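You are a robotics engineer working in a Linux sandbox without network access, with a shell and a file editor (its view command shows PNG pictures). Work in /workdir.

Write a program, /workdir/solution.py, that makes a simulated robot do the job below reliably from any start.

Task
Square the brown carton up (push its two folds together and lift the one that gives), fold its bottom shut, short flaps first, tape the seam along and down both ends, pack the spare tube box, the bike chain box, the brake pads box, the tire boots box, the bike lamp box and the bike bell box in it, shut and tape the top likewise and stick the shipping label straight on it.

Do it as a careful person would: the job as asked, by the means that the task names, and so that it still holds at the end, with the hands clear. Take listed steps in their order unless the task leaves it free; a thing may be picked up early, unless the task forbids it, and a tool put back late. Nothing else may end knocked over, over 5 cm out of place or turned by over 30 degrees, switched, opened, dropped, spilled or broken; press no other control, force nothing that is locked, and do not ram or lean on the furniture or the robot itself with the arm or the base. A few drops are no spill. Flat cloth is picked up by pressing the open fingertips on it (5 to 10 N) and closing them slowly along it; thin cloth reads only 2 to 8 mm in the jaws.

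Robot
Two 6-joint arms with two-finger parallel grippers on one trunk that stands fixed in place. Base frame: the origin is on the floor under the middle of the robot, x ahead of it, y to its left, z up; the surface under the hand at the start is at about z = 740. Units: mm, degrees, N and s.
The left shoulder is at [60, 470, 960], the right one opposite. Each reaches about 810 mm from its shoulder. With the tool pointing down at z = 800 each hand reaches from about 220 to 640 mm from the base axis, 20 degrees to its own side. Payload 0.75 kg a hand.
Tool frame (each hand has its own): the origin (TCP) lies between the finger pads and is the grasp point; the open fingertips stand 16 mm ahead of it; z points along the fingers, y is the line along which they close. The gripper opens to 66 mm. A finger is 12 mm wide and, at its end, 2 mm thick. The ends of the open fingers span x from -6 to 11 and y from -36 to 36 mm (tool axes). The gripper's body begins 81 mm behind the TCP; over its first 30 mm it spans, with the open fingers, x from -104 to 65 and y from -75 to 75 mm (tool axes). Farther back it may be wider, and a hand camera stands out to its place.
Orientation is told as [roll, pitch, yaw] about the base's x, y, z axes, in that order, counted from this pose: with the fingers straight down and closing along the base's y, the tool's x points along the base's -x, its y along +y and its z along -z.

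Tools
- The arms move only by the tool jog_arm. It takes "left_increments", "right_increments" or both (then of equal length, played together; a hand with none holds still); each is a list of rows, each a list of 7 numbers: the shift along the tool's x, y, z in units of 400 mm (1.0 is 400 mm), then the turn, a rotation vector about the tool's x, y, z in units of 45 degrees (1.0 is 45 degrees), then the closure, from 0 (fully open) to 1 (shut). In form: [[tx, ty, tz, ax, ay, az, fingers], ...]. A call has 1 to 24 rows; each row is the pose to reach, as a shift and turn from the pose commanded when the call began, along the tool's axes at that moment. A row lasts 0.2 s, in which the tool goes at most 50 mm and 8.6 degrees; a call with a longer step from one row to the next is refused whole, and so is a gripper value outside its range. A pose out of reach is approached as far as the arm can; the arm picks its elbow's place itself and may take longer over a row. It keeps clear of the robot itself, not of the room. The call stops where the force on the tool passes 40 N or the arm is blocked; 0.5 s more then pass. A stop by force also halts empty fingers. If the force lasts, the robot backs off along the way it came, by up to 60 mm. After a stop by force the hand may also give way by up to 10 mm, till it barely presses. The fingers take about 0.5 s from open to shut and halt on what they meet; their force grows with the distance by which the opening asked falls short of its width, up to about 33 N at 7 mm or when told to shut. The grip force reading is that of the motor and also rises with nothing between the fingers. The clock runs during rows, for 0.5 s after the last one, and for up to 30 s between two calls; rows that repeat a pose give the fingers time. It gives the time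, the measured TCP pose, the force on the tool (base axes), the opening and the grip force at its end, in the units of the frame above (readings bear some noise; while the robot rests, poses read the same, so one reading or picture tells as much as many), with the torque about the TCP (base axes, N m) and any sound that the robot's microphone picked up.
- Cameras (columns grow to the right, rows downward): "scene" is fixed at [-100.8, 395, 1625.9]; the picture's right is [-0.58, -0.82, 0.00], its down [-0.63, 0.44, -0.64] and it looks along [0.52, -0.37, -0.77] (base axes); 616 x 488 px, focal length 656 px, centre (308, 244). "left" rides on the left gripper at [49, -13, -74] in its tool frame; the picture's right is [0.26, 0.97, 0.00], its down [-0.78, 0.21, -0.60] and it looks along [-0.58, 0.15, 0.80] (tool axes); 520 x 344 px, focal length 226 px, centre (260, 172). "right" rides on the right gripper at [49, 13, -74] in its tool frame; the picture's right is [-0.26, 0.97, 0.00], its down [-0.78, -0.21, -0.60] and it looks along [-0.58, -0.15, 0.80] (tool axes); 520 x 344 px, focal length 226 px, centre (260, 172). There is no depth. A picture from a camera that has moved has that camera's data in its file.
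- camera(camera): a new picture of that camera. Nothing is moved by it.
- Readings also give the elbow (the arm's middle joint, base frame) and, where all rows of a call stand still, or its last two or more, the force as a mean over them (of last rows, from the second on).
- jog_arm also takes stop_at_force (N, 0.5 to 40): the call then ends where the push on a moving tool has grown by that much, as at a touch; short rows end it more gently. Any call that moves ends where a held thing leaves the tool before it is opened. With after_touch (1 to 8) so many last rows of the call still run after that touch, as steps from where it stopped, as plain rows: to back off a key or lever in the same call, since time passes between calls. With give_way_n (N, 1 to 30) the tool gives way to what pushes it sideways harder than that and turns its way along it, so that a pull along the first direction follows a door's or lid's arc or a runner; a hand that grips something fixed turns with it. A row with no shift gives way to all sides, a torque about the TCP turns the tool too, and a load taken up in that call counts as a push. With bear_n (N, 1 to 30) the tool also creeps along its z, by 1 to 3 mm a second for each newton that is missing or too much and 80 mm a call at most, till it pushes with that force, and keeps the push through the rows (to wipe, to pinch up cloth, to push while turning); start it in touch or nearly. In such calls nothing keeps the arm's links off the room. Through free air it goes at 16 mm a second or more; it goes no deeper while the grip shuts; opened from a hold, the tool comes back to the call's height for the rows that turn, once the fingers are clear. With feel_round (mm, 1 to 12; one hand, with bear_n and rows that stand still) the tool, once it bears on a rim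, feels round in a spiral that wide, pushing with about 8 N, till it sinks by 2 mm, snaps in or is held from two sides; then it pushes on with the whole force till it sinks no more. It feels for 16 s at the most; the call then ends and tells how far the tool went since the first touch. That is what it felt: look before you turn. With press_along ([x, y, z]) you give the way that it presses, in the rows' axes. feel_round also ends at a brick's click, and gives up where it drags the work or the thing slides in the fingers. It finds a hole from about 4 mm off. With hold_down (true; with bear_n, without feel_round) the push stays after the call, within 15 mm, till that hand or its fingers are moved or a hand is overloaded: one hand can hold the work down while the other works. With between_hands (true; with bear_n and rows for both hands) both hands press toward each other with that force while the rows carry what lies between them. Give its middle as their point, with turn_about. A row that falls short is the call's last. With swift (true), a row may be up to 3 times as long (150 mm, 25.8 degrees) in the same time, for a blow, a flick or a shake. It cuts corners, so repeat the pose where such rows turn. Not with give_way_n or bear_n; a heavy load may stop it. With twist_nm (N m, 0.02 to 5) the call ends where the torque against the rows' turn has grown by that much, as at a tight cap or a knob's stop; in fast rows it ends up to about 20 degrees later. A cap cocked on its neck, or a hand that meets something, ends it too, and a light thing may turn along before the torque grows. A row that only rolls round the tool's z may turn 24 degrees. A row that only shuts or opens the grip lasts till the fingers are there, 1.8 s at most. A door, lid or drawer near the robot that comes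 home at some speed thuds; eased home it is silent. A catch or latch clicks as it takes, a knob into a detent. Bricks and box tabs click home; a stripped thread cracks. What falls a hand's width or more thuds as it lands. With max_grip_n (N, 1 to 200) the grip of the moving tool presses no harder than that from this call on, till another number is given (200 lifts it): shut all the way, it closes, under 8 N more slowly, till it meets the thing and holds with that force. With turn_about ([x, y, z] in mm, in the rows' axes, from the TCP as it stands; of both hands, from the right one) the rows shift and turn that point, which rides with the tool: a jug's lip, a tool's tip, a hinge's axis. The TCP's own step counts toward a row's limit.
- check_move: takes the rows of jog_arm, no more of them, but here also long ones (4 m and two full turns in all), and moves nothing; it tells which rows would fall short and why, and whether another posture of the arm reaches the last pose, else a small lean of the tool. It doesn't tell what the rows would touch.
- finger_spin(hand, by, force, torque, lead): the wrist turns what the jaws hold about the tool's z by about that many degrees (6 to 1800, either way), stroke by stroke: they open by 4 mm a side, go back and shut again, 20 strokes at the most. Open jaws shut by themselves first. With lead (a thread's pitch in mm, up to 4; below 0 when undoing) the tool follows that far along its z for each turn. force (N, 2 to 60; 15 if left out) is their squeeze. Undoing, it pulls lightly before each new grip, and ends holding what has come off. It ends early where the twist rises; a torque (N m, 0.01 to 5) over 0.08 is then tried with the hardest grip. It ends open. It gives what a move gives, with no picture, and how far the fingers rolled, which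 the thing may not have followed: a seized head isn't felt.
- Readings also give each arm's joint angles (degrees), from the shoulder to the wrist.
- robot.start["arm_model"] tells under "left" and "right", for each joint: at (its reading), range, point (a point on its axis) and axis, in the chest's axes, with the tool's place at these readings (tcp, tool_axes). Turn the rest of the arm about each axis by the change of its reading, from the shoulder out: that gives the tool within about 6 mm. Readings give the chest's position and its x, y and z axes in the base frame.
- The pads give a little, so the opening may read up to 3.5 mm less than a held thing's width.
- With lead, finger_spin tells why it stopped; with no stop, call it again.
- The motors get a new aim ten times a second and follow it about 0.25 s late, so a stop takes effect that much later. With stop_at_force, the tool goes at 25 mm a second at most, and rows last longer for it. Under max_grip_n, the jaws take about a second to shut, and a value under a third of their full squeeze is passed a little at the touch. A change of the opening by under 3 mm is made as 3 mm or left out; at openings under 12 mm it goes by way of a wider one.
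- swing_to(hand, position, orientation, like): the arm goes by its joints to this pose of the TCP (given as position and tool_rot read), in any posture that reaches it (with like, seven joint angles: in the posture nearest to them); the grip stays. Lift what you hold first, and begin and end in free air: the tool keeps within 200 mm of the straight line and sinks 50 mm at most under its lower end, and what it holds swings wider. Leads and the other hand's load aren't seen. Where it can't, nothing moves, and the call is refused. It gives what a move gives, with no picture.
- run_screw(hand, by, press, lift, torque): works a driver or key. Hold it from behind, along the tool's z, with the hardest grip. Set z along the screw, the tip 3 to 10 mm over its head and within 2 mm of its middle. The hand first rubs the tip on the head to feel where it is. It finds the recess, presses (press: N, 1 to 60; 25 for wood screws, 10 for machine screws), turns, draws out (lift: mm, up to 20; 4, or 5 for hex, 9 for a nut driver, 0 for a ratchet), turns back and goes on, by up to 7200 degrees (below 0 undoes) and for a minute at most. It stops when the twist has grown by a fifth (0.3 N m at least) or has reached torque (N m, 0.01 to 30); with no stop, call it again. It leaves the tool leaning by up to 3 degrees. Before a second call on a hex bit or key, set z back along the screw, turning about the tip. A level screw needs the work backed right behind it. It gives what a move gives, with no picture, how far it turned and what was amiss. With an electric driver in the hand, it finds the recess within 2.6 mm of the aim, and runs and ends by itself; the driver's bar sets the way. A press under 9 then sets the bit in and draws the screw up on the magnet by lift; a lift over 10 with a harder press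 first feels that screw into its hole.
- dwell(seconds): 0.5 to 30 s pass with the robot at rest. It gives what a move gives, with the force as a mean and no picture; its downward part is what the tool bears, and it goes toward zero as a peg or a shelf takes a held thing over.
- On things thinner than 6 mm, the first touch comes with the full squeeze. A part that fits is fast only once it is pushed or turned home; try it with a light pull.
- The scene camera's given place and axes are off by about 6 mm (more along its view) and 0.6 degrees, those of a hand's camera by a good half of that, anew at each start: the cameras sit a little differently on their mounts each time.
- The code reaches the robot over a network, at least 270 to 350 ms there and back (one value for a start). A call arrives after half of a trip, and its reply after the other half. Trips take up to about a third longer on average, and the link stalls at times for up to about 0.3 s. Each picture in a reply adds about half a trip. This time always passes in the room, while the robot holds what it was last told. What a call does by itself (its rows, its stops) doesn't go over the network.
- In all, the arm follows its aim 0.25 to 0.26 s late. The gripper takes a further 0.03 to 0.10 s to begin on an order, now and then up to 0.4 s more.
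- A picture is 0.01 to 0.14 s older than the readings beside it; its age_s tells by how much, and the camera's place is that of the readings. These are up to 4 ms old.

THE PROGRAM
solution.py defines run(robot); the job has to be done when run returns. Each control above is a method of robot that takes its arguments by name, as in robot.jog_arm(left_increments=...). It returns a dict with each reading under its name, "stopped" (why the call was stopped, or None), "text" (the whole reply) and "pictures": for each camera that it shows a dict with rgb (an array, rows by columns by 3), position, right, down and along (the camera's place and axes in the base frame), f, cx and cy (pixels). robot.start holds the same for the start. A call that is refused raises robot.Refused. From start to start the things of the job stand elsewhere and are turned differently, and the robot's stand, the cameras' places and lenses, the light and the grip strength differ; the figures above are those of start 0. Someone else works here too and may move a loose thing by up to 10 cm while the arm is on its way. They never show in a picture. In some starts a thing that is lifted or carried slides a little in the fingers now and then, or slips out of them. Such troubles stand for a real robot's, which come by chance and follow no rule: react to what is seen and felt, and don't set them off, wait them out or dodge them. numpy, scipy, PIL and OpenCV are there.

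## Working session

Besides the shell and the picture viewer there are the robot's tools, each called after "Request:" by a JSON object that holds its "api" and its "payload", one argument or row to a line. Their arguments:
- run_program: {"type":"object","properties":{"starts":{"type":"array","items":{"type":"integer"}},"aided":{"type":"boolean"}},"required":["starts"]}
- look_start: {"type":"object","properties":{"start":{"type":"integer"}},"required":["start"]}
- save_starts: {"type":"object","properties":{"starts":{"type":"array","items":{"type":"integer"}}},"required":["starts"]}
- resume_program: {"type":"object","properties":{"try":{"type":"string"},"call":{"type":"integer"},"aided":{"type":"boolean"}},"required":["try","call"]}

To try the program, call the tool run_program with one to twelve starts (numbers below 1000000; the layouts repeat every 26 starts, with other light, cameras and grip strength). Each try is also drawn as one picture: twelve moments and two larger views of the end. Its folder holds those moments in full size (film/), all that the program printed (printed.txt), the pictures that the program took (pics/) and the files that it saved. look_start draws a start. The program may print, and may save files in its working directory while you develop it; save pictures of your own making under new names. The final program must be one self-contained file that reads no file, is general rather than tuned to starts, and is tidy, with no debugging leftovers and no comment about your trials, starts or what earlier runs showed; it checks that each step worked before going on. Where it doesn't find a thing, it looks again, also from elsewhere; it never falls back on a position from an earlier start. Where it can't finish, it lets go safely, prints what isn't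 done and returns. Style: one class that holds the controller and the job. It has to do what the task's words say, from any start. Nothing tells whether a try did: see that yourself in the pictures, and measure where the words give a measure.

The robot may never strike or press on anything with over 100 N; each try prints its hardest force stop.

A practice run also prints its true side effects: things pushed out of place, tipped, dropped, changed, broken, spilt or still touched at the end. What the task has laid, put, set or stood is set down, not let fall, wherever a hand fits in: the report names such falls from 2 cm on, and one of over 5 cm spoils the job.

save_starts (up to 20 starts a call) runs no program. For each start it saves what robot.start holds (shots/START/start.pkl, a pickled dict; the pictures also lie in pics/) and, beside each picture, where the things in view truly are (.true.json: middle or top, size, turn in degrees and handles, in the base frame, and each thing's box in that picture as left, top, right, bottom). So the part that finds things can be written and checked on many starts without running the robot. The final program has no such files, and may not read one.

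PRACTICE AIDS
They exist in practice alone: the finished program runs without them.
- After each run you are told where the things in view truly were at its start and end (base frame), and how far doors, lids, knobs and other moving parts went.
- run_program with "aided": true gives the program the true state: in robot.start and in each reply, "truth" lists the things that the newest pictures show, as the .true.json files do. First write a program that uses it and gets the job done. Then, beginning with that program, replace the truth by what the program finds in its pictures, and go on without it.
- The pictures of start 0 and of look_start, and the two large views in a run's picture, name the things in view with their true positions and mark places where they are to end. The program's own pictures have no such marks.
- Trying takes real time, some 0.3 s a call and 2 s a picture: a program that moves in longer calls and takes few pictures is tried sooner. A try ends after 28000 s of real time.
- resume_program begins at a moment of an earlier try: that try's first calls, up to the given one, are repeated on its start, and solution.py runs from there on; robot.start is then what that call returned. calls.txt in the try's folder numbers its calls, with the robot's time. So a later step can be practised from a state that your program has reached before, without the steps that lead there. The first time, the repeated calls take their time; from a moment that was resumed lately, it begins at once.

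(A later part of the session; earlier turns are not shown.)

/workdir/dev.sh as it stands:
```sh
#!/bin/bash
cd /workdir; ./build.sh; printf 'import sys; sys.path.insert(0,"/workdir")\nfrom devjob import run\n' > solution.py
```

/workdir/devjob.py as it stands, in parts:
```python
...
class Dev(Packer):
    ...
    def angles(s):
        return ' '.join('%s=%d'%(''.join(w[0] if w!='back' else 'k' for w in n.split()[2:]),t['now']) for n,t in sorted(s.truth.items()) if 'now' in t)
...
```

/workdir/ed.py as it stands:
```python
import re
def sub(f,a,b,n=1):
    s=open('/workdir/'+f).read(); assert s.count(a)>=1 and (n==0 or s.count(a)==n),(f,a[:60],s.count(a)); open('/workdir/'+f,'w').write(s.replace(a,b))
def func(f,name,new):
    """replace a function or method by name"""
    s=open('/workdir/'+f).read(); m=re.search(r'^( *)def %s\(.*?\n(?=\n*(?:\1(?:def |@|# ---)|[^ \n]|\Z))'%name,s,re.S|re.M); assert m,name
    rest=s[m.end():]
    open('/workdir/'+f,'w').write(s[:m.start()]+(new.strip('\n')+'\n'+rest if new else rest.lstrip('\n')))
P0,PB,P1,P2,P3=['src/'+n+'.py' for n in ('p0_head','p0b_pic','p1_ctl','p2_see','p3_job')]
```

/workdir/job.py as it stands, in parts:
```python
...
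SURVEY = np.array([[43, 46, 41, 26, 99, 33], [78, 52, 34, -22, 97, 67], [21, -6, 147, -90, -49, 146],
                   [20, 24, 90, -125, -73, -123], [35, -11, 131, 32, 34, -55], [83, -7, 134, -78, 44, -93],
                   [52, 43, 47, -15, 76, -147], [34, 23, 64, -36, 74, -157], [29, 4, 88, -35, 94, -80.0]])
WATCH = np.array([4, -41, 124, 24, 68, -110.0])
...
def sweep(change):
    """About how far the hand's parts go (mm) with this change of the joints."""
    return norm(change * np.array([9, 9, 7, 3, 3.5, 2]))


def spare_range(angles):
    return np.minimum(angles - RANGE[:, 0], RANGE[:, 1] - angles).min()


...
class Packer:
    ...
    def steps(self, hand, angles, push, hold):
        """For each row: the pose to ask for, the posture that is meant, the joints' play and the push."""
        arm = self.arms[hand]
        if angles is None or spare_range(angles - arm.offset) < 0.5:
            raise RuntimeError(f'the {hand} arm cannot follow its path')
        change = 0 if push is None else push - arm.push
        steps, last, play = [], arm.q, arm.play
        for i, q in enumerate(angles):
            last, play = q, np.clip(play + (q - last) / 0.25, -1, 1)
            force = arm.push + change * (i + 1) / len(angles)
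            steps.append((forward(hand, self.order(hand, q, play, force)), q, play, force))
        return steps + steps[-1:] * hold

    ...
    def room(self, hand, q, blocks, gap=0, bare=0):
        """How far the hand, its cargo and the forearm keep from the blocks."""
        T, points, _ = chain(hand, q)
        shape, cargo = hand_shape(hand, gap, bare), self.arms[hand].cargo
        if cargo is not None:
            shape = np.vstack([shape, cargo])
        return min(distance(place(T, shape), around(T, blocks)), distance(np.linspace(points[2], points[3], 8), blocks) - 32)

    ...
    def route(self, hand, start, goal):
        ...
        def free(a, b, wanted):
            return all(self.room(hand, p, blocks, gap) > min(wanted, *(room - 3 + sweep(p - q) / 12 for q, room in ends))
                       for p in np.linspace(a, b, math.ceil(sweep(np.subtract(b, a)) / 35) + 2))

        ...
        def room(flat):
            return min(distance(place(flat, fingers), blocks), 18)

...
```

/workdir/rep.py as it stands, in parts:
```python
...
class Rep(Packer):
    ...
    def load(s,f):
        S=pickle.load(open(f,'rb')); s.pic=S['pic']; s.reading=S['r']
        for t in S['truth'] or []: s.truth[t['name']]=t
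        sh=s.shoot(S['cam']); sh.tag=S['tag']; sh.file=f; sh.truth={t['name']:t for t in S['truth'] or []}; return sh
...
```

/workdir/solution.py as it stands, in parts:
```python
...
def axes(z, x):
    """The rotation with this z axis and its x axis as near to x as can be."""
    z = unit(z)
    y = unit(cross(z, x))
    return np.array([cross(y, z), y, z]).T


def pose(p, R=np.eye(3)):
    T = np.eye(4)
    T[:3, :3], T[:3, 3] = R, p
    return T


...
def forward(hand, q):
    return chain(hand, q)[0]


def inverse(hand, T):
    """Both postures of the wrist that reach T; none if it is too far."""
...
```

View /workdir/runs/088_start145/film.png

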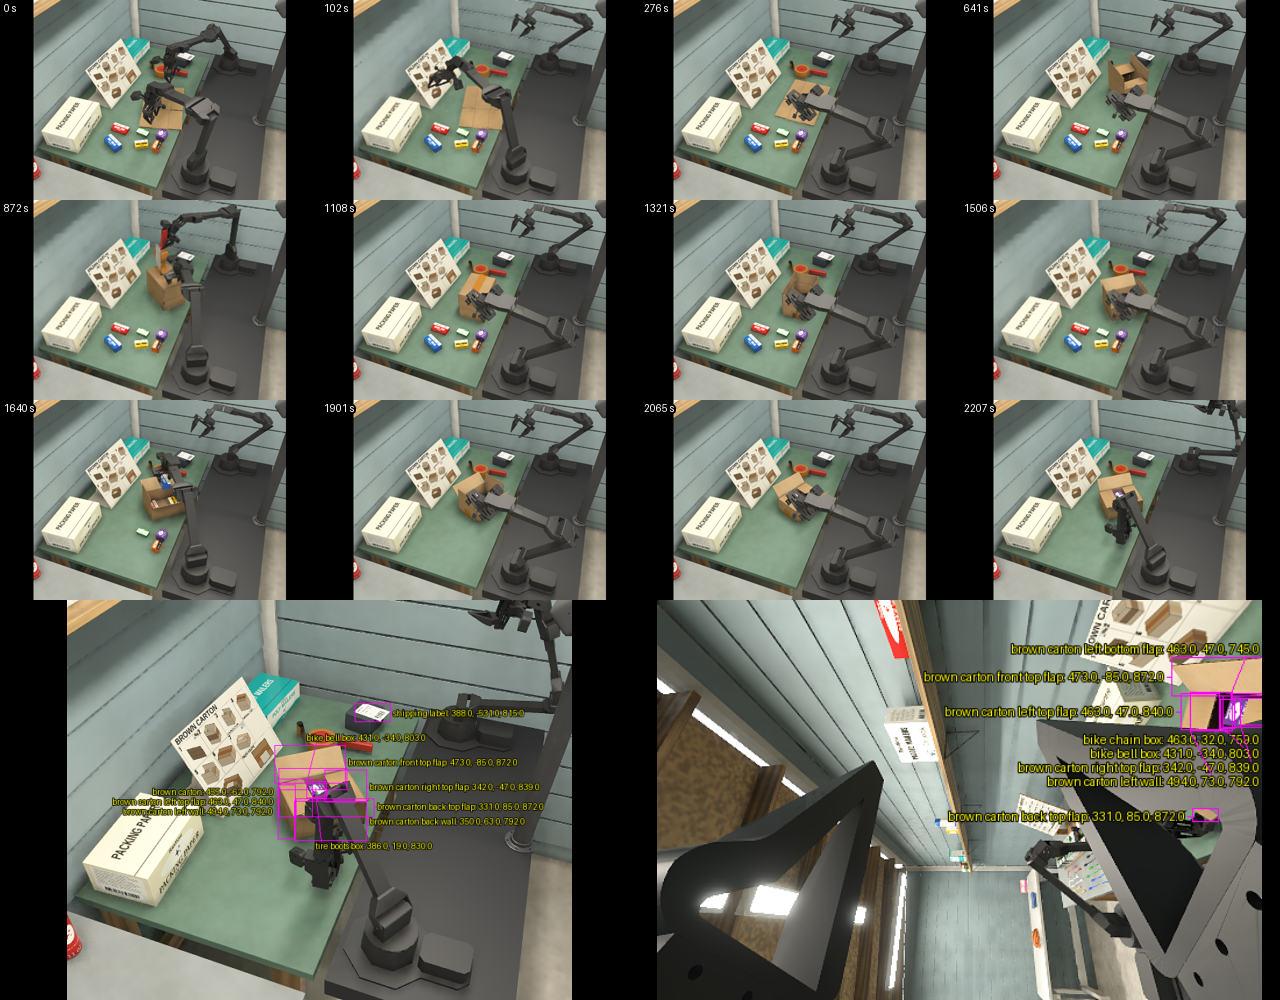

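```bash
cd /workdir && cp solution.py solution_088.py && cat > t64.py <<'E'
from rep import *
for n in ('816','830'):
    c=json.load(open(f'runs/088_start145/pics/{n}_right.json')); 
    E=pose(c['position'],axes(c['along'],c['right'])); C=pose([49,13,-74],axes([-.58,-.15,.8],[-.26,.97,0])); T=E@inv(C)
    w=T[:3,3]-199.7*T[:3,2]; print(T[:3,3],w,inverse('right',T))
    for g in ([0,-90,100,20,70,-110],):
        r=least_squares(lambda q:np.r_[(forward('right',q)-T)[:3,3],100*(forward('right',q)-T)[:3,:3].ravel()],np.array(g,float)); print(r.x,r.cost)
E
python3 t64.py | head -20; cat runs/088_start145/pics/830_right.json | head -c 400
```

```text
[ 294.8 -377.1 1105.6] [ 202.2 -457.9 1263. ] [array([   4.9,  -41.6,  124.1,   23.3,   67.1, -106.7]), array([   4.9,  -41.6,  124.1, -156.7,  -67.1,   73.3])]
[   4.9  -41.6  124.1   23.3   67.1 -106.7] 1.850824252939917e-22
[ 296.5 -376.8 1104. ] [ 203.4 -457.2 1261.3] [array([   5.1,  -41.4,  124.3,   23.1,   66.5, -106.8]), array([   5.1,  -41.4,  124.3, -156.9,  -66.5,   73.2])]
[   5.1  -41.4  124.3   23.1   66.5 -106.8] 4.462922003203598e-21
{"position": [270.1, -452.9, 1143.4], "right": [-0.8721, 0.0456, -0.4873], "down": [-0.4055, 0.4901, 0.7716], "along": [0.2741, 0.8704, -0.4089], "f": 225.7, "cx": 260.0, "cy": 172.0, "age_s": 0.039}
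```

View /workdir/runs/088_start145/film/11_2207s.png

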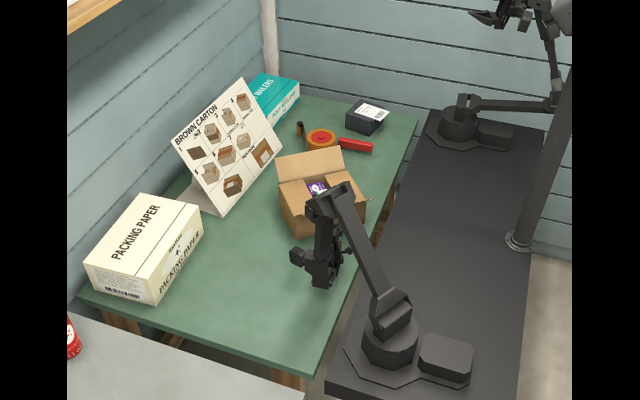

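```bash
cd /workdir && cat > e.py <<'E'
from ed import *
func(P0,'ease','''def outreach(angles):
    """By how much (mm) the wrist stays far enough ahead of the shoulder's upright axis."""
    lift, bend = np.radians(np.transpose(angles)[1:3])
    return np.min(59.6 * np.cos(lift) + 300 * (np.sin(lift) + np.sin(lift + bend))) - 60


def ease(angles):
    """How many degrees a path keeps from the joints' ends, a stretched elbow, a straight wrist and the shoulder's axis."""
    step = np.abs(np.diff(angles, axis=0)).max(initial=0)
    return min(2 * spare_range(angles) - 4, angles[:, 2].min() - 18, np.abs(angles[:, 4]).min() - 5, 45 - step,
               outreach(angles) / 2)
''')
sub(P1,"""            return all(self.room(hand, p, blocks, gap) > min(wanted, *(room - 3 + sweep(p - q) / 12 for q, room in ends))
                       for p in np.linspace(a, b, math.ceil(sweep(np.subtract(b, a)) / 35) + 2))""",
"""            line = np.linspace(a, b, math.ceil(sweep(np.subtract(b, a)) / 35) + 2)
            return outreach(line) > min(0, outreach([start, goal]) - 10) and all(
                self.room(hand, p, blocks, gap) > min(wanted, *(room - 3 + sweep(p - q) / 12 for q, room in ends)) for p in line)""")
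sub(P1,"if angles is None or spare_range(angles - arm.offset) < 0.5:","if angles is None or spare_range(angles - arm.offset) < min(1, spare_range(arm.q - arm.offset)) - 0.5:")
E
PYTHONPATH=. python3 e.py; ./dev.sh; python3 -c "
from job import *
print([round(outreach(q)) for q in SURVEY],outreach(WATCH))"; cat mock2.py; cat mock.py 2>/dev/null | head -60
```

```text
[497, 512, 157, 391, 201, 202, 488, 412, 320] 85.92682777652163
# offline planning of the whole job on surveyed layouts
import sys,pickle,time,traceback
from job import *
class M(Packer):
    def __init__(s,st):
        class R: Refused=KeyError; start=pickle.load(open('/workdir/shots/21/start.pkl','rb'))
        super().__init__(R); L=pickle.load(open(f'/workdir/lay/{st}.pkl','rb')); off=L.pop('off'); s.__dict__.update(L); s.n=0; s.notes=[]; s.station=max(400,s.edge+100)
        for h in HANDS: a=s.arms[h]; a.offset=off[h]; a.q=WATCH.copy(); a.sent=forward(h,a.q)
    def call(s,name,**k): s.n+=1; return {'stopped':None}
    def where(s,h): return s.aim(h)
    def gap(s,h): return s.w if s.arms[h].grip==1 and s.w and h==s.wh else 66*(1-s.arms[h].grip)
    w=0
    def move_box(s,n,*a): s.w,s.wh=BOXES[n][1],'left'; super().move_box(n,*a); s.w=0
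    def seal(s,*a): s.w,s.wh=22,'right'; super().seal(*a); s.w=0
    def bring_nearer(s,n): s.notes.append('NEAR'); super().bring_nearer(n)
    def hover(s,*a): r=super().hover(*a); s.notes.append('%d/%d'%(r[0].score,r[1].score)); return r
    def approach(s,*a): r=super().approach(*a); s.notes.append('%s %d/%d'%(sys._getframe(1).f_code.co_name[:2],r['left'].score,r['right'].score)); return r
    def slide_for(s,planner,*a):
        super().slide_for(planner,*a); s.notes.append('@%d,%d,%d=%d'%(*s.carton[:2,3],wrap(yaw_of(s.carton),180),s.fitness(s.carton,planner)))
    def carton_stays(s): return True
    def nothing(s,*a,**k): return True
    def heard(s,w): s.k=getattr(s,'k',20)+1; return s.k*(w=='rip')
    def look_at_label(s,h): return h
    def survey(s): s.gun_home=s.gun
    shoot=find=debug=note_fit=look_at_gun=check_box=share_of=box_stays=check_label=nothing
if __name__=='__main__':
  for st in sys.argv[1:]:
    s=M(st); t=time.time(); out=[]
    try:
        for name,step in s.steps_of_job(): s.notes.append('|'+name.split()[0][:4]); step()
    except RuntimeError as e: s.notes.append('FAIL %s in %s'%(e,[f.name for f in traceback.extract_tb(e.__traceback__)][-4:]))
    print(st,'%ds %d calls'%(time.time()-t,s.n),*s.notes[1:],flush=True)
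import x,devjob
class M(devjob.Mock):
    def __init__(s,robot,state=None):
        super().__init__()
        if state: st=devjob.pickle.load(open('/workdir/runs/'+state+'.pkl','rb')); st.pop('calls'); s.__dict__.update(st)
    def known(s,st=21):
        if 'board' not in s.things: super().known(st)
x.Dev=M; x.run(None)
```

```bash
cd /workdir && ls | head -100 && cat final.sh dev.sh build.sh && diff -r src src_088 | head -120
```

```text
__pycache__
body.pkl
build.sh
cal.pkl
calfit.py
calfit2.py
cfg.json
ctl.py
dev.py
dev.sh
devjob.py
devjob_old.py
e.py
e_cal.py
e_flap.py
e_force.py
e_gun.py
e_hold.py
e_long.py
e_sag.py
e_shape.py
e_sq.py
e_sq2.py
e_sq3.py
e_sq4.py
e_tape.py
e_tape2.py
e_turn.py
e_yaw.py
ed.py
faces.py
final.sh
geo.py
job.py
jumps.py
kin.py
lag.py
last.sh
lay
mock.py
mock2.py
mont.py
o1.txt
o2.txt
ortho.py
pics
probe.npy
probe.py
rep.py
runs
s_gun.py
s_mock.py
s_tape.py
s_views.py
s_views2.py
s_views3.py
sagfit.py
sh.py
shots
snd.py
solution.py
solution_088.py
src
src_073
src_074
src_077
src_078
src_081
src_085
src_086
src_088
start0
stiff.py
sum.sh
t1.py
t10.py
t11.py
t12.py
t13.py
t14.py
t15.py
t16.py
t17.py
t18.py
t19.py
t2.py
t20.py
t21.py
t22.py
t23.py
t24.py
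t25.py
t26.py
t27.py
t28.py
t29.py
t3.py
t30.py
t31.py
#!/bin/bash
# the self-contained program: job.py without the practice hooks
cd /workdir; ./build.sh
grep -vE 'self\.(note_fit|trouble|check_box)\(' job.py > solution.py; python3 -m pyflakes solution.py; python3 -c "import solution"; wc solution.py; awk 'length>130' solution.py | wc -l
#!/bin/bash
cd /workdir; ./build.sh; printf 'import sys; sys.path.insert(0,"/workdir")\nfrom devjob import run\n' > solution.py
#!/bin/bash
cd /workdir; cat src/p0_head.py src/p0b_pic.py src/p1_ctl.py src/p2_see.py src/p3_job.py > job.py; python3 -m pyflakes job.py 2>/dev/null; python3 -c "import job"
diff -r src/p0_head.py src_088/p0_head.py
278,283d277
< def outreach(angles):
<     """By how much (mm) the wrist stays far enough ahead of the shoulder's upright axis."""
<     lift, bend = np.radians(np.transpose(angles)[1:3])
<     return np.min(59.6 * np.cos(lift) + 300 * (np.sin(lift) + np.sin(lift + bend))) - 60
< 
< 
285c279
<     """How many degrees a path keeps from the joints' ends, a stretched elbow, a straight wrist and the shoulder's axis."""
---
>     """How many degrees a path keeps from the joints' ends, a stretched elbow and a straight wrist."""
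287,288c281
<     return min(2 * spare_range(angles) - 4, angles[:, 2].min() - 18, np.abs(angles[:, 4]).min() - 5, 45 - step,
<                outreach(angles) / 2)
---
>     return min(2 * spare_range(angles) - 4, angles[:, 2].min() - 18, np.abs(angles[:, 4]).min() - 5, 45 - step)
diff -r src/p1_ctl.py src_088/p1_ctl.py
117c117
<         if angles is None or spare_range(angles - arm.offset) < min(1, spare_range(arm.q - arm.offset)) - 0.5:
---
>         if angles is None or spare_range(angles - arm.offset) < 0.5:
231,233c231,232
<             line = np.linspace(a, b, math.ceil(sweep(np.subtract(b, a)) / 35) + 2)
<             return outreach(line) > min(0, outreach([start, goal]) - 10) and all(
<                 self.room(hand, p, blocks, gap) > min(wanted, *(room - 3 + sweep(p - q) / 12 for q, room in ends)) for p in line)
---
>             return all(self.room(hand, p, blocks, gap) > min(wanted, *(room - 3 + sweep(p - q) / 12 for q, room in ends))
>                        for p in np.linspace(a, b, math.ceil(sweep(np.subtract(b, a)) / 35) + 2))
```

```bash
cd /workdir && ./final.sh 2>&1 | head; cat src/p0_head.py | head -420
```

```text
python3.13: No module named pyflakes
  2155  13944 109799 solution.py
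0
"""Erects a carton, tapes its bottom, packs six boxes, tapes its top and labels it.

Poses are 4 x 4 matrices in the base frame (mm), angles are in degrees. The carton's pose is that of the middle of
its upper rim, with y along the seam and z out of the opening.
"""
import contextlib
import functools
import itertools
import math
from types import SimpleNamespace

import cv2
import numpy as np
from numpy.linalg import inv, norm
from scipy.ndimage import binary_closing, binary_erosion, binary_opening, correlate1d
from scipy.optimize import least_squares
from scipy.spatial.transform import Rotation

X, Y, Z = np.eye(3)
HANDS = ('left', 'right')
SIDE = {'left': 1, 'right': -1}
DOWN = np.diag([-1.0, 1.0, -1.0])
TABLE = 740.0
# What a step raises when a check fails or a picture makes no sense.
TROUBLES = (RuntimeError, ValueError, LookupError)

# The arms: joint ranges, and how their joints sag, stick and yield (degrees per N m; degrees; degrees per N m).
RANGE = np.array([[-175, 175], [-104, 70], [2, 178], [-175, 175], [-105, 126], [-175, 175.0]])
SAG = np.array([0, 0.14, 0.12, 0.9, 0.55, 3])
PLAY = np.array([0.15, 0.72, 0.4, 0.25, 0.27, 0.25])
YIELD = np.array([0.87, 0.25, 0.2, 0.8, 0.3, 3])
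TIP = np.array([4, 0, 16.0])
# The moment of the arm's own weight (N m) up to which the shoulder can still lift the tape gun.
STRONGEST = 9.5

# The carton: half its outer width and length, the walls' height, the flaps' depth.
HALF_W, HALF_L, WALL, FLAP = 83.0, 118.0, 101.0, 80.0
CARTON = ('walls', 'short flaps', 'long flaps', 'load')
# The sides of its flaps, the short ones first, and the angles at which they rest: 0 is upright and 90 shut.
SIDES = (Y, -Y, X, -X)
SPLAYED, TUCKED, FOLDED = -46, 100, 52
# Squaring it up, stage by stage: the squeeze, how far it is opened, rocked up and slid, and the hands' tilts.
SQUARING = ((8, 25), (6, 45), (3, 60, 0, 15, (29, 33)), (3, 75, 0, 40, (34, 42)), (3, 85, 0, 70, (45, 48)),
            (2, 92, 0, 80, (48, 50)), (2, 95, 8, 80, (52, 52)), (2, 100, 18, 70, (55, 55)), (2, 110, 25, 70, (55, 55)),
            (2, 120, 32, 70, (55, 55)), (2, 130, 38, 70, (55, 55)), (2, 137, 42, 70, (55, 55)))

# The tape gun as it lies on its side: x from the handle to the roller, y toward the tape's tail, z up.
ROLLER = np.array([141.5, -50.5, 0])
ROLLER_R = 12.0
GUN_Z = TABLE + 29
GRIP_X, GRIP_Z = -40.0, -4.0
# Its course: the roller's place along and over the seam and the gun's nod, from the far end to TAB down the near one.
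END, FAR, NEAR, TAB = HALF_L + ROLLER_R, 36, -60, 40
COURSE = [(-END - 45, 60, 5), (-END - 20, -28, FAR), (-END, -28, FAR), (-END, 0, FAR - 6), (-HALF_L, 12, 15), (-20, 12, -20),
          (HALF_L - 15, 12, -45), (END, -TAB, NEAR), (END, -TAB, -25), (END + 30, -30, -25), (END + 30, 60, -25)]

# The label: its length and width, its height on the feeder, and its place across the seam. Its x points from its
# free end onto the feeder.
LABEL = (114.0, 76.0)
LABEL_Z = TABLE + 75
LABEL_X = -38.0

BOXES = {'spare tube box': (105, 50, 40), 'bike chain box': (100, 52, 24), 'brake pads box': (75, 45, 22),
         'tire boots box': (70, 40, 22), 'bike lamp box': (60, 45, 35), 'bike bell box': (55, 52, 38)}
BOX_PAINTS = dict(zip(BOXES, ('blue', 'red', 'yellow', 'green', 'orange', 'purple')))
# Where each box goes, in this order: across and along the carton, and what it stands on, from the rim. Flat boxes
# lie at the ends and the rest in the middle, so that the short flaps can swing far in.
STOWAGE = {'bike chain box': (14, 66, -96), 'brake pads box': (20, -64, -96), 'spare tube box': (8, 0, -99),
           'bike bell box': (42, 0, -59), 'bike lamp box': (-23, 0, -59), 'tire boots box': (-28, 0, -24)}

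# Colours in the plane of log(red / green) and log(blue / green): direction and its spread, least and most distance.
PAINTS = {'table': (-142, 24, 0.13, 0.37), 'card': (-60, 16, 0.25, 0.62), 'orange': (-58, 17, 0.6, 9),
          'red': (-5, 22, 0.3, 9), 'yellow': (-88, 12, 0.28, 9), 'green': (-135, 22, 0.42, 9), 'blue': (133, 24, 0.3, 9),
          'purple': (60, 22, 0.3, 9), 'white': (0, 181, 0, 0.12)}
CARD = ('card', 'orange')
TABLE_TINT, CARD_TINT, CASTS = (-0.19, -0.15), (0.19, -0.33), np.linspace(-0.2, 0.2, 41)

# The postures from which each arm looks over the table; they differ in every joint, to tell the joints' errors apart.
SURVEY = np.array([[43, 46, 41, 26, 99, 33], [78, 52, 34, -22, 97, 67], [21, -6, 147, -90, -49, 146],
                   [20, 24, 90, -125, -73, -123], [35, -11, 131, 32, 34, -55], [83, -7, 134, -78, 44, -93],
                   [52, 43, 47, -15, 76, -147], [34, 23, 64, -36, 74, -157], [29, 4, 88, -35, 94, -80.0]])
WATCH = np.array([4, -41, 124, 24, 68, -110.0])


# ---------------------------------------------------------------------------------------------------- geometry

def cos_sin(angle):
    return math.cos(math.radians(angle)), math.sin(math.radians(angle))


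def rx(angle):
    c, s = cos_sin(angle)
    return np.array([[1, 0, 0], [0, c, -s], [0, s, c]])


def ry(angle):
    c, s = cos_sin(angle)
    return np.array([[c, 0, s], [0, 1, 0], [-s, 0, c]])


def rz(angle):
    c, s = cos_sin(angle)
    return np.array([[c, -s, 0], [s, c, 0], [0, 0, 1]])


def rot(vector):
    return Rotation.from_rotvec(vector, degrees=True).as_matrix()


def rotvec(R):
    return Rotation.from_matrix(R).as_rotvec(degrees=True)


def wrap(angle, period=360):
    return (angle + period / 2) % period - period / 2


def unit(v):
    return np.asarray(v, float) / norm(v)


def cross(a, b):
    return np.array([a[1] * b[2] - a[2] * b[1], a[2] * b[0] - a[0] * b[2], a[0] * b[1] - a[1] * b[0]], float)


def axes(z, x):
    """The rotation with this z axis and its x axis as near to x as can be."""
    z = unit(z)
    y = unit(cross(z, x))
    return np.array([cross(y, z), y, z]).T


def pose(p, R=np.eye(3)):
    T = np.eye(4)
    T[:3, :3], T[:3, 3] = R, p
    return T


def place(T, points):
    return np.asarray(points, float) @ T[:3, :3].T + T[:3, 3]


def shift(T, by):
    return pose(T[:3, 3] + by, T[:3, :3])


def turn(T, R, about):
    return pose(about + R @ (T[:3, 3] - about), R @ T[:3, :3])


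def blend(A, B, u):
    R = A[:3, :3] @ rot(u * rotvec(A[:3, :3].T @ B[:3, :3]))
    return pose(A[:3, 3] + u * (B[:3, 3] - A[:3, 3]), R)


def stretch(A, B, speed, rate):
    """In how many steps of at most speed mm and rate degrees A becomes B."""
    angle = math.degrees(math.acos(min(1, max(-1, ((A[:3, :3] * B[:3, :3]).sum() - 1) / 2))))
    return max(1, math.ceil(max(norm(B[:3, 3] - A[:3, 3]) / speed, angle / rate) - 1e-4))


def alike(A, B, mm, degrees):
    return stretch(A, B, mm, degrees) == 1


def between(A, B, n):
    return [blend(A, B, k / n) for k in range(1, n)] + [B]


def dense(path):
    return path[:1] + [T for A, B in zip(path, path[1:]) for T in between(A, B, stretch(A, B, 36, 12))]


def yaw_of(T):
    return math.degrees(math.atan2(T[1, 0], T[0, 0]))


def block(T, centre, size):
    """An obstacle: a cuboid with this centre and size in the frame T."""
    return T @ pose(centre), np.array(size) / 2


def distance(points, blocks):
    """The least distance from any point to any block; below 0 inside one."""
    least = 999.0
    for T, half in blocks:
        d = np.abs((points - T[:3, 3]) @ T[:3, :3]) - half
        d = d[d.max(1) < least]
        if len(d):
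            least = min(least, (norm(np.maximum(d, 0), axis=1) + np.minimum(d.max(1), 0)).min())
    return least


def around(T, blocks):
    """The blocks that a hand in this pose or its cargo may come close to."""
    middle = place(T, [[0, 0, -80]])
    return [b for b in blocks if distance(middle, [b]) < 300]


def shell(x, y, z, step=13):
    """Points all over a cuboid with these extents."""
    lines = [np.linspace(a, b, int((b - a) / step) + 2) for a, b in (x, y, z)]
    points = np.array(list(itertools.product(*lines)))
    return points[np.any([(points[:, i] == v[0]) | (points[:, i] == v[-1]) for i, v in enumerate(lines)], axis=0)]


def skin(blocks, step=25):
    """Points all over the blocks."""
    return np.vstack([place(T, shell(*np.c_[-half, half], step)) for T, half in blocks])


# -------------------------------------------------------------------------------------------------------- arms

def chain(hand, q):
    """The tool's pose, and a point on and the direction of each joint's axis."""
    s = -SIDE[hand]
    shoulder = np.array([60, -470 * s, 960.0])
    R1 = rz(s * q[0])
    R3 = R1 @ ry(q[1] + q[2])
    R4 = R3 @ rz(s * q[3])
    R6 = R4 @ ry(q[4]) @ rz(s * q[5])
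    elbow = shoulder + R1 @ ry(q[1]) @ [59.6, 0, 300]
    wrist = elbow + 300 * R3[:, 2]
    return (pose(wrist + 199.7 * R6[:, 2], R6), np.array([shoulder, shoulder, elbow, wrist, wrist, wrist]),
            np.array([s * Z, R1[:, 1], R1[:, 1], s * R3[:, 2], R4[:, 1], s * R6[:, 2]]))


def forward(hand, q):
    return chain(hand, q)[0]


def inverse(hand, T):
    """Both postures of the wrist that reach T; none if it is too far."""
    s = -SIDE[hand]
    w = T[:3, 3] - 199.7 * T[:3, 2] - [60, -470 * s, 960]
    level, upper = math.hypot(w[0], w[1]), math.hypot(59.6, 300)
    reach = math.hypot(level, w[2])
    if not 60 < reach < upper + 299:
        return []
    deg = math.degrees
    crank, pan = deg(math.atan2(59.6, 300)), deg(math.atan2(w[1], w[0]))
    lift = deg(math.atan2(level, w[2]) - math.acos((upper ** 2 + reach ** 2 - 9e4) / (2 * upper * reach))) - crank
    bend = 180 - deg(math.acos((upper ** 2 + 9e4 - reach ** 2) / (600 * upper))) + crank
    M = (rz(pan) @ ry(lift + bend)).T @ T[:3, :3]
    roll, spin = s * deg(math.atan2(M[1, 2], M[0, 2])), s * deg(math.atan2(M[2, 1], -M[2, 0]))
    pitch = deg(math.acos(min(1, max(-1, M[2, 2]))))
    return [np.array([s * pan, lift, bend, roll, pitch, spin]),
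            np.array([s * pan, lift, bend, wrap(roll + 180), -pitch, wrap(spin + 180)])]


def trace(hand, path, q):
    """The joint angles along a path that is begun near q; None if it leaves the arm's reach."""
    angles = []
    for T in path:
        postures = [q + wrap(p - q) for p in inverse(hand, T)]
        if not postures:
            return None
        q = min(postures, key=lambda p: np.abs(p - q).sum())
        angles.append(q)
    return np.array(angles)


def nudged(hand, q, by):
    """The posture nearest to q with the tool shifted, and free to turn a little."""
    goal = forward(hand, q)[:3, 3] + by
    return least_squares(lambda p: np.r_[forward(hand, p)[:3, 3] - goal, (p - q) / 3], q).x


def sweep(change):
    """About how far the hand's parts go (mm) with this change of the joints."""
    return norm(change * np.array([9, 9, 7, 3, 3.5, 2]))


def spare_range(angles):
    return np.minimum(angles - RANGE[:, 0], RANGE[:, 1] - angles).min()


def outreach(angles):
    """By how much (mm) the wrist stays far enough ahead of the shoulder's upright axis."""
    lift, bend = np.radians(np.transpose(angles)[1:3])
    return np.min(59.6 * np.cos(lift) + 300 * (np.sin(lift) + np.sin(lift + bend))) - 60


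def ease(angles):
    """How many degrees a path keeps from the joints' ends, a stretched elbow, a straight wrist and the shoulder's axis."""
    step = np.abs(np.diff(angles, axis=0)).max(initial=0)
    return min(2 * spare_range(angles) - 4, angles[:, 2].min() - 18, np.abs(angles[:, 4]).min() - 5, 45 - step,
               outreach(angles) / 2)


def torques(hand, q, forces):
    """The joints' torques (N m) from forces, each given with its point in the tool's frame."""
    T, points, directions = chain(hand, q)
    return sum(((np.cross(place(T, at) - points, force) * directions).sum(1) for force, at in forces), np.zeros(6)) / 1e3


def own_weight(hand, q):
    T, points, directions = chain(hand, q)
    shoulder, _, elbow, wrist = points[:4]
    masses = ((0.8, shoulder + 0.7 * (elbow - shoulder), 1), (0.32, elbow + 0.35 * (wrist - elbow), 2),
              (0.41, elbow + 0.85 * (wrist - elbow), 3), (0.12, wrist, 4), (0.7, wrist + T[:3, :3] @ [-8, 0, 85], 5))
    return 9.81e-3 * sum(mass * (np.cross(centre - points, -Z) * directions).sum(1) * (np.arange(6) <= last)
                         for mass, centre, last in masses)


@functools.lru_cache(None)
def hand_shape(hand, gap, bare):
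    """Points on a hand that is open by gap, without the last `bare` mm of its fingers."""
    camera = -13 * SIDE[hand]
    parts = [shell((-37, 30), (-75, 75), (-108, -81)), shell((43, 67), (camera - 12, camera + 12), (-97, -73)),
             shell((-125, -60), (-25, 25), (-145, -92)), shell((-35, 35), (-30, 30), (-200, -108), 24)]
    for z in np.arange(16 - bare, -82, -9):
        k = min(76, 16 - z) / 76
        parts.append([[x, s * y, z] for x in (-1 - 29 * k, 4 - 3 * k, 9 + 23 * k)
                      for y in (gap / 2 + 6.6 * k, gap / 2 + 2 + 32 * k) for s in (1, -1)])
    return np.vstack(parts)


def finger_parts(gap):
    return [np.array([[x, side * (gap / 2 + y), z] for xs, ys, z in (((-1, 9), (0, 2), 16), ((-30, 32), (6, 34), -60))
                      for x in xs for y in ys]) for side in (1, -1)]


def arm_blocks(hand, q):
    """An arm as an obstacle for the other one."""
    T, points, _ = chain(hand, q)
    shoulder, elbow, wrist = points[1:4]
    return [block(T, [0, 0, -32], [50, 90, 96]), block(T, [12, 0, -92], [110, 150, 36]),
            block(T, [-92, 0, -118], [66, 50, 54]), block(T, [0, 0, -165], [70, 64, 120]),
            block(pose((elbow + wrist) / 2, axes(wrist - elbow, Y + 0.01 * X)), [0, 0, 0], [60, 60, 300]),
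            block(pose((shoulder + elbow) / 2, axes(elbow - shoulder, Y + 0.01 * X)), [0, 0, 0], [90, 90, 340])]


def tip_at(point, R):
    return pose(point - R @ TIP, R)


def touching(point, normal, R, off=0):
    """Shut fingers, turned by R, that touch a face with this outward normal at point (or stand off it)."""
    across = np.abs(R.T @ normal)
    return tip_at(point + normal * (off + 5 * across[0] + 2 * across[1]), R)


def chisel(toward, tilt, flip):
    """Fingers that lean by tilt toward a level direction and close in that plane."""
    c, s = cos_sin(tilt)
    return axes(unit(toward) * s - Z * c, flip * cross(Z, toward))


def fork(toward, tilt, flip=1):
    """Fingers that lean likewise but close level; with flip 1 the camera is on their underside."""
    c, s = cos_sin(tilt)
    return axes(unit(toward) * s - Z * c, flip * (-unit(toward) * c - Z * s))


# --------------------------------------------------------------------------------------------------- the carton

def flap_frame(carton, out, angle):
    """On the hinge of the flap on the side `out`: x along the flap, z out of its outer face. 90 is shut."""
    c, s = cos_sin(angle)
    hinge = out * (HALF_W - 1.5) if abs(out[0]) > 0.5 else out * (HALF_L - 1.5) - 3.5 * Z
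    return carton @ pose(hinge, axes(out * c + Z * s, Z * c - out * s))


def flap_block(carton, out, angle):
    return block(flap_frame(carton, out, angle), [FLAP / 2, 0, 0], [FLAP, 232 if abs(out[0]) > 0.5 else 160, 3])


def wall_blocks(carton, depth):
    return [block(flap_frame(carton, out, 0), [-depth / 2, 0, 0], [depth, 236 if abs(out[0]) > 0.5 else 166, 3])
            for out in (X, -X, Y, -Y)]


def on_folds(flat, opened, rocked=0, slid=0, tilts=(29, 26), off=0):
    """Both hands on the folds of the flat carton once it is opened by that angle, rocked up and slid to the right."""
    (c, s), along = cos_sin(opened), flat[:3, 1]
    base = flat @ pose([0, -115 - slid, 3.4], rx(rocked))
    return {'left': tip_at(place(base, [0, 232 + off, -3.4]), chisel(-along, tilts[0], -1)),
            'right': tip_at(place(base, [0, -160 * c - 2 - off, 160 * s + 0.5]), chisel(along, tilts[1], 1))}


def on_wall(carton, out, depth, swing, flip, off, along, skew):
    """Shut fingers on the wall `out`, at a lean where they grip; swing turns the lean away from the carton's -z."""
    c, s = cos_sin(swing)
    wall = pose(rz(skew) @ out * HALF_W) if out[0] else pose(out * HALF_L, rz(skew))
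    lean, normal = -Z * c + cross(out, Z) * s, wall[:3, :3] @ out
    R = rot((47 + max(0, math.degrees(-normal @ lean) - 2)) * cross(lean, out)) @ axes(-out, flip * cross(out, lean))
    point = place(wall, cross(Z, out) * along + truing(out, skew) - Z * depth)
    return carton @ touching(point, normal, R, off)


def truing(out, skew):
    """How far off its middle the side `out` is pressed, so that the squeeze brings a skewed carton toward square."""
    return np.clip(0.3 * skew, -3, 3) * out[[1, 0, 2]]


def box_grip(name, lean, along):
    """The hand across a box, in the box's frame: leaning along it, and that far from its middle."""
    (c, s), height = cos_sin(lean), BOXES[name][2]
    return tip_at([along + 4 * c, 0, height / 2 - min(height - 9, 20)], axes([s, 0, -c], -X))


def label_grip(side, flip):
    """The hand that pinches the label, turned aside by that angle, in the frame of the hanging label."""
    return tip_at(np.zeros(3), rx(-30) @ rz(side) @ chisel(Y, 90, flip))


# ------------------------------------------------------------------------------------------------- the tape gun

def gun_grip(lean, x, z, skew=0):
    """The hand on the gun's handle, in the gun's frame."""
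    c, s = cos_sin(lean)
    return pose([x, -16.5, z], rz(skew) @ axes([s, 0, -c], X))


def gun_pose(roller, travel, nod):
    """The gun with its roller at that point; nod below 0 leans its handle into the level direction of travel."""
    c, s = cos_sin(nod)
    R = axes(cross(Z, travel), -Z * c + travel * s)
    return pose(roller - R @ ROLLER, R)
```

```bash
cd /workdir && cat mock2.py | head -120
```

```text
# offline planning of the whole job on surveyed layouts
import sys,pickle,time,traceback
from job import *
class M(Packer):
    def __init__(s,st):
        class R: Refused=KeyError; start=pickle.load(open('/workdir/shots/21/start.pkl','rb'))
        super().__init__(R); L=pickle.load(open(f'/workdir/lay/{st}.pkl','rb')); off=L.pop('off'); s.__dict__.update(L); s.n=0; s.notes=[]; s.station=max(400,s.edge+100)
        for h in HANDS: a=s.arms[h]; a.offset=off[h]; a.q=WATCH.copy(); a.sent=forward(h,a.q)
    def call(s,name,**k): s.n+=1; return {'stopped':None}
    def where(s,h): return s.aim(h)
    def gap(s,h): return s.w if s.arms[h].grip==1 and s.w and h==s.wh else 66*(1-s.arms[h].grip)
    w=0
    def move_box(s,n,*a): s.w,s.wh=BOXES[n][1],'left'; super().move_box(n,*a); s.w=0
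    def seal(s,*a): s.w,s.wh=22,'right'; super().seal(*a); s.w=0
    def bring_nearer(s,n): s.notes.append('NEAR'); super().bring_nearer(n)
    def hover(s,*a): r=super().hover(*a); s.notes.append('%d/%d'%(r[0].score,r[1].score)); return r
    def approach(s,*a): r=super().approach(*a); s.notes.append('%s %d/%d'%(sys._getframe(1).f_code.co_name[:2],r['left'].score,r['right'].score)); return r
    def slide_for(s,planner,*a):
        super().slide_for(planner,*a); s.notes.append('@%d,%d,%d=%d'%(*s.carton[:2,3],wrap(yaw_of(s.carton),180),s.fitness(s.carton,planner)))
    def carton_stays(s): return True
    def nothing(s,*a,**k): return True
    def heard(s,w): s.k=getattr(s,'k',20)+1; return s.k*(w=='rip')
    def look_at_label(s,h): return h
    def survey(s): s.gun_home=s.gun
    shoot=find=debug=note_fit=look_at_gun=check_box=share_of=box_stays=check_label=nothing
if __name__=='__main__':
  for st in sys.argv[1:]:
    s=M(st); t=time.time(); out=[]
    try:
        for name,step in s.steps_of_job(): s.notes.append('|'+name.split()[0][:4]); step()
    except RuntimeError as e: s.notes.append('FAIL %s in %s'%(e,[f.name for f in traceback.extract_tb(e.__traceback__)][-4:]))
    print(st,'%ds %d calls'%(time.time()-t,s.n),*s.notes[1:],flush=True)
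```

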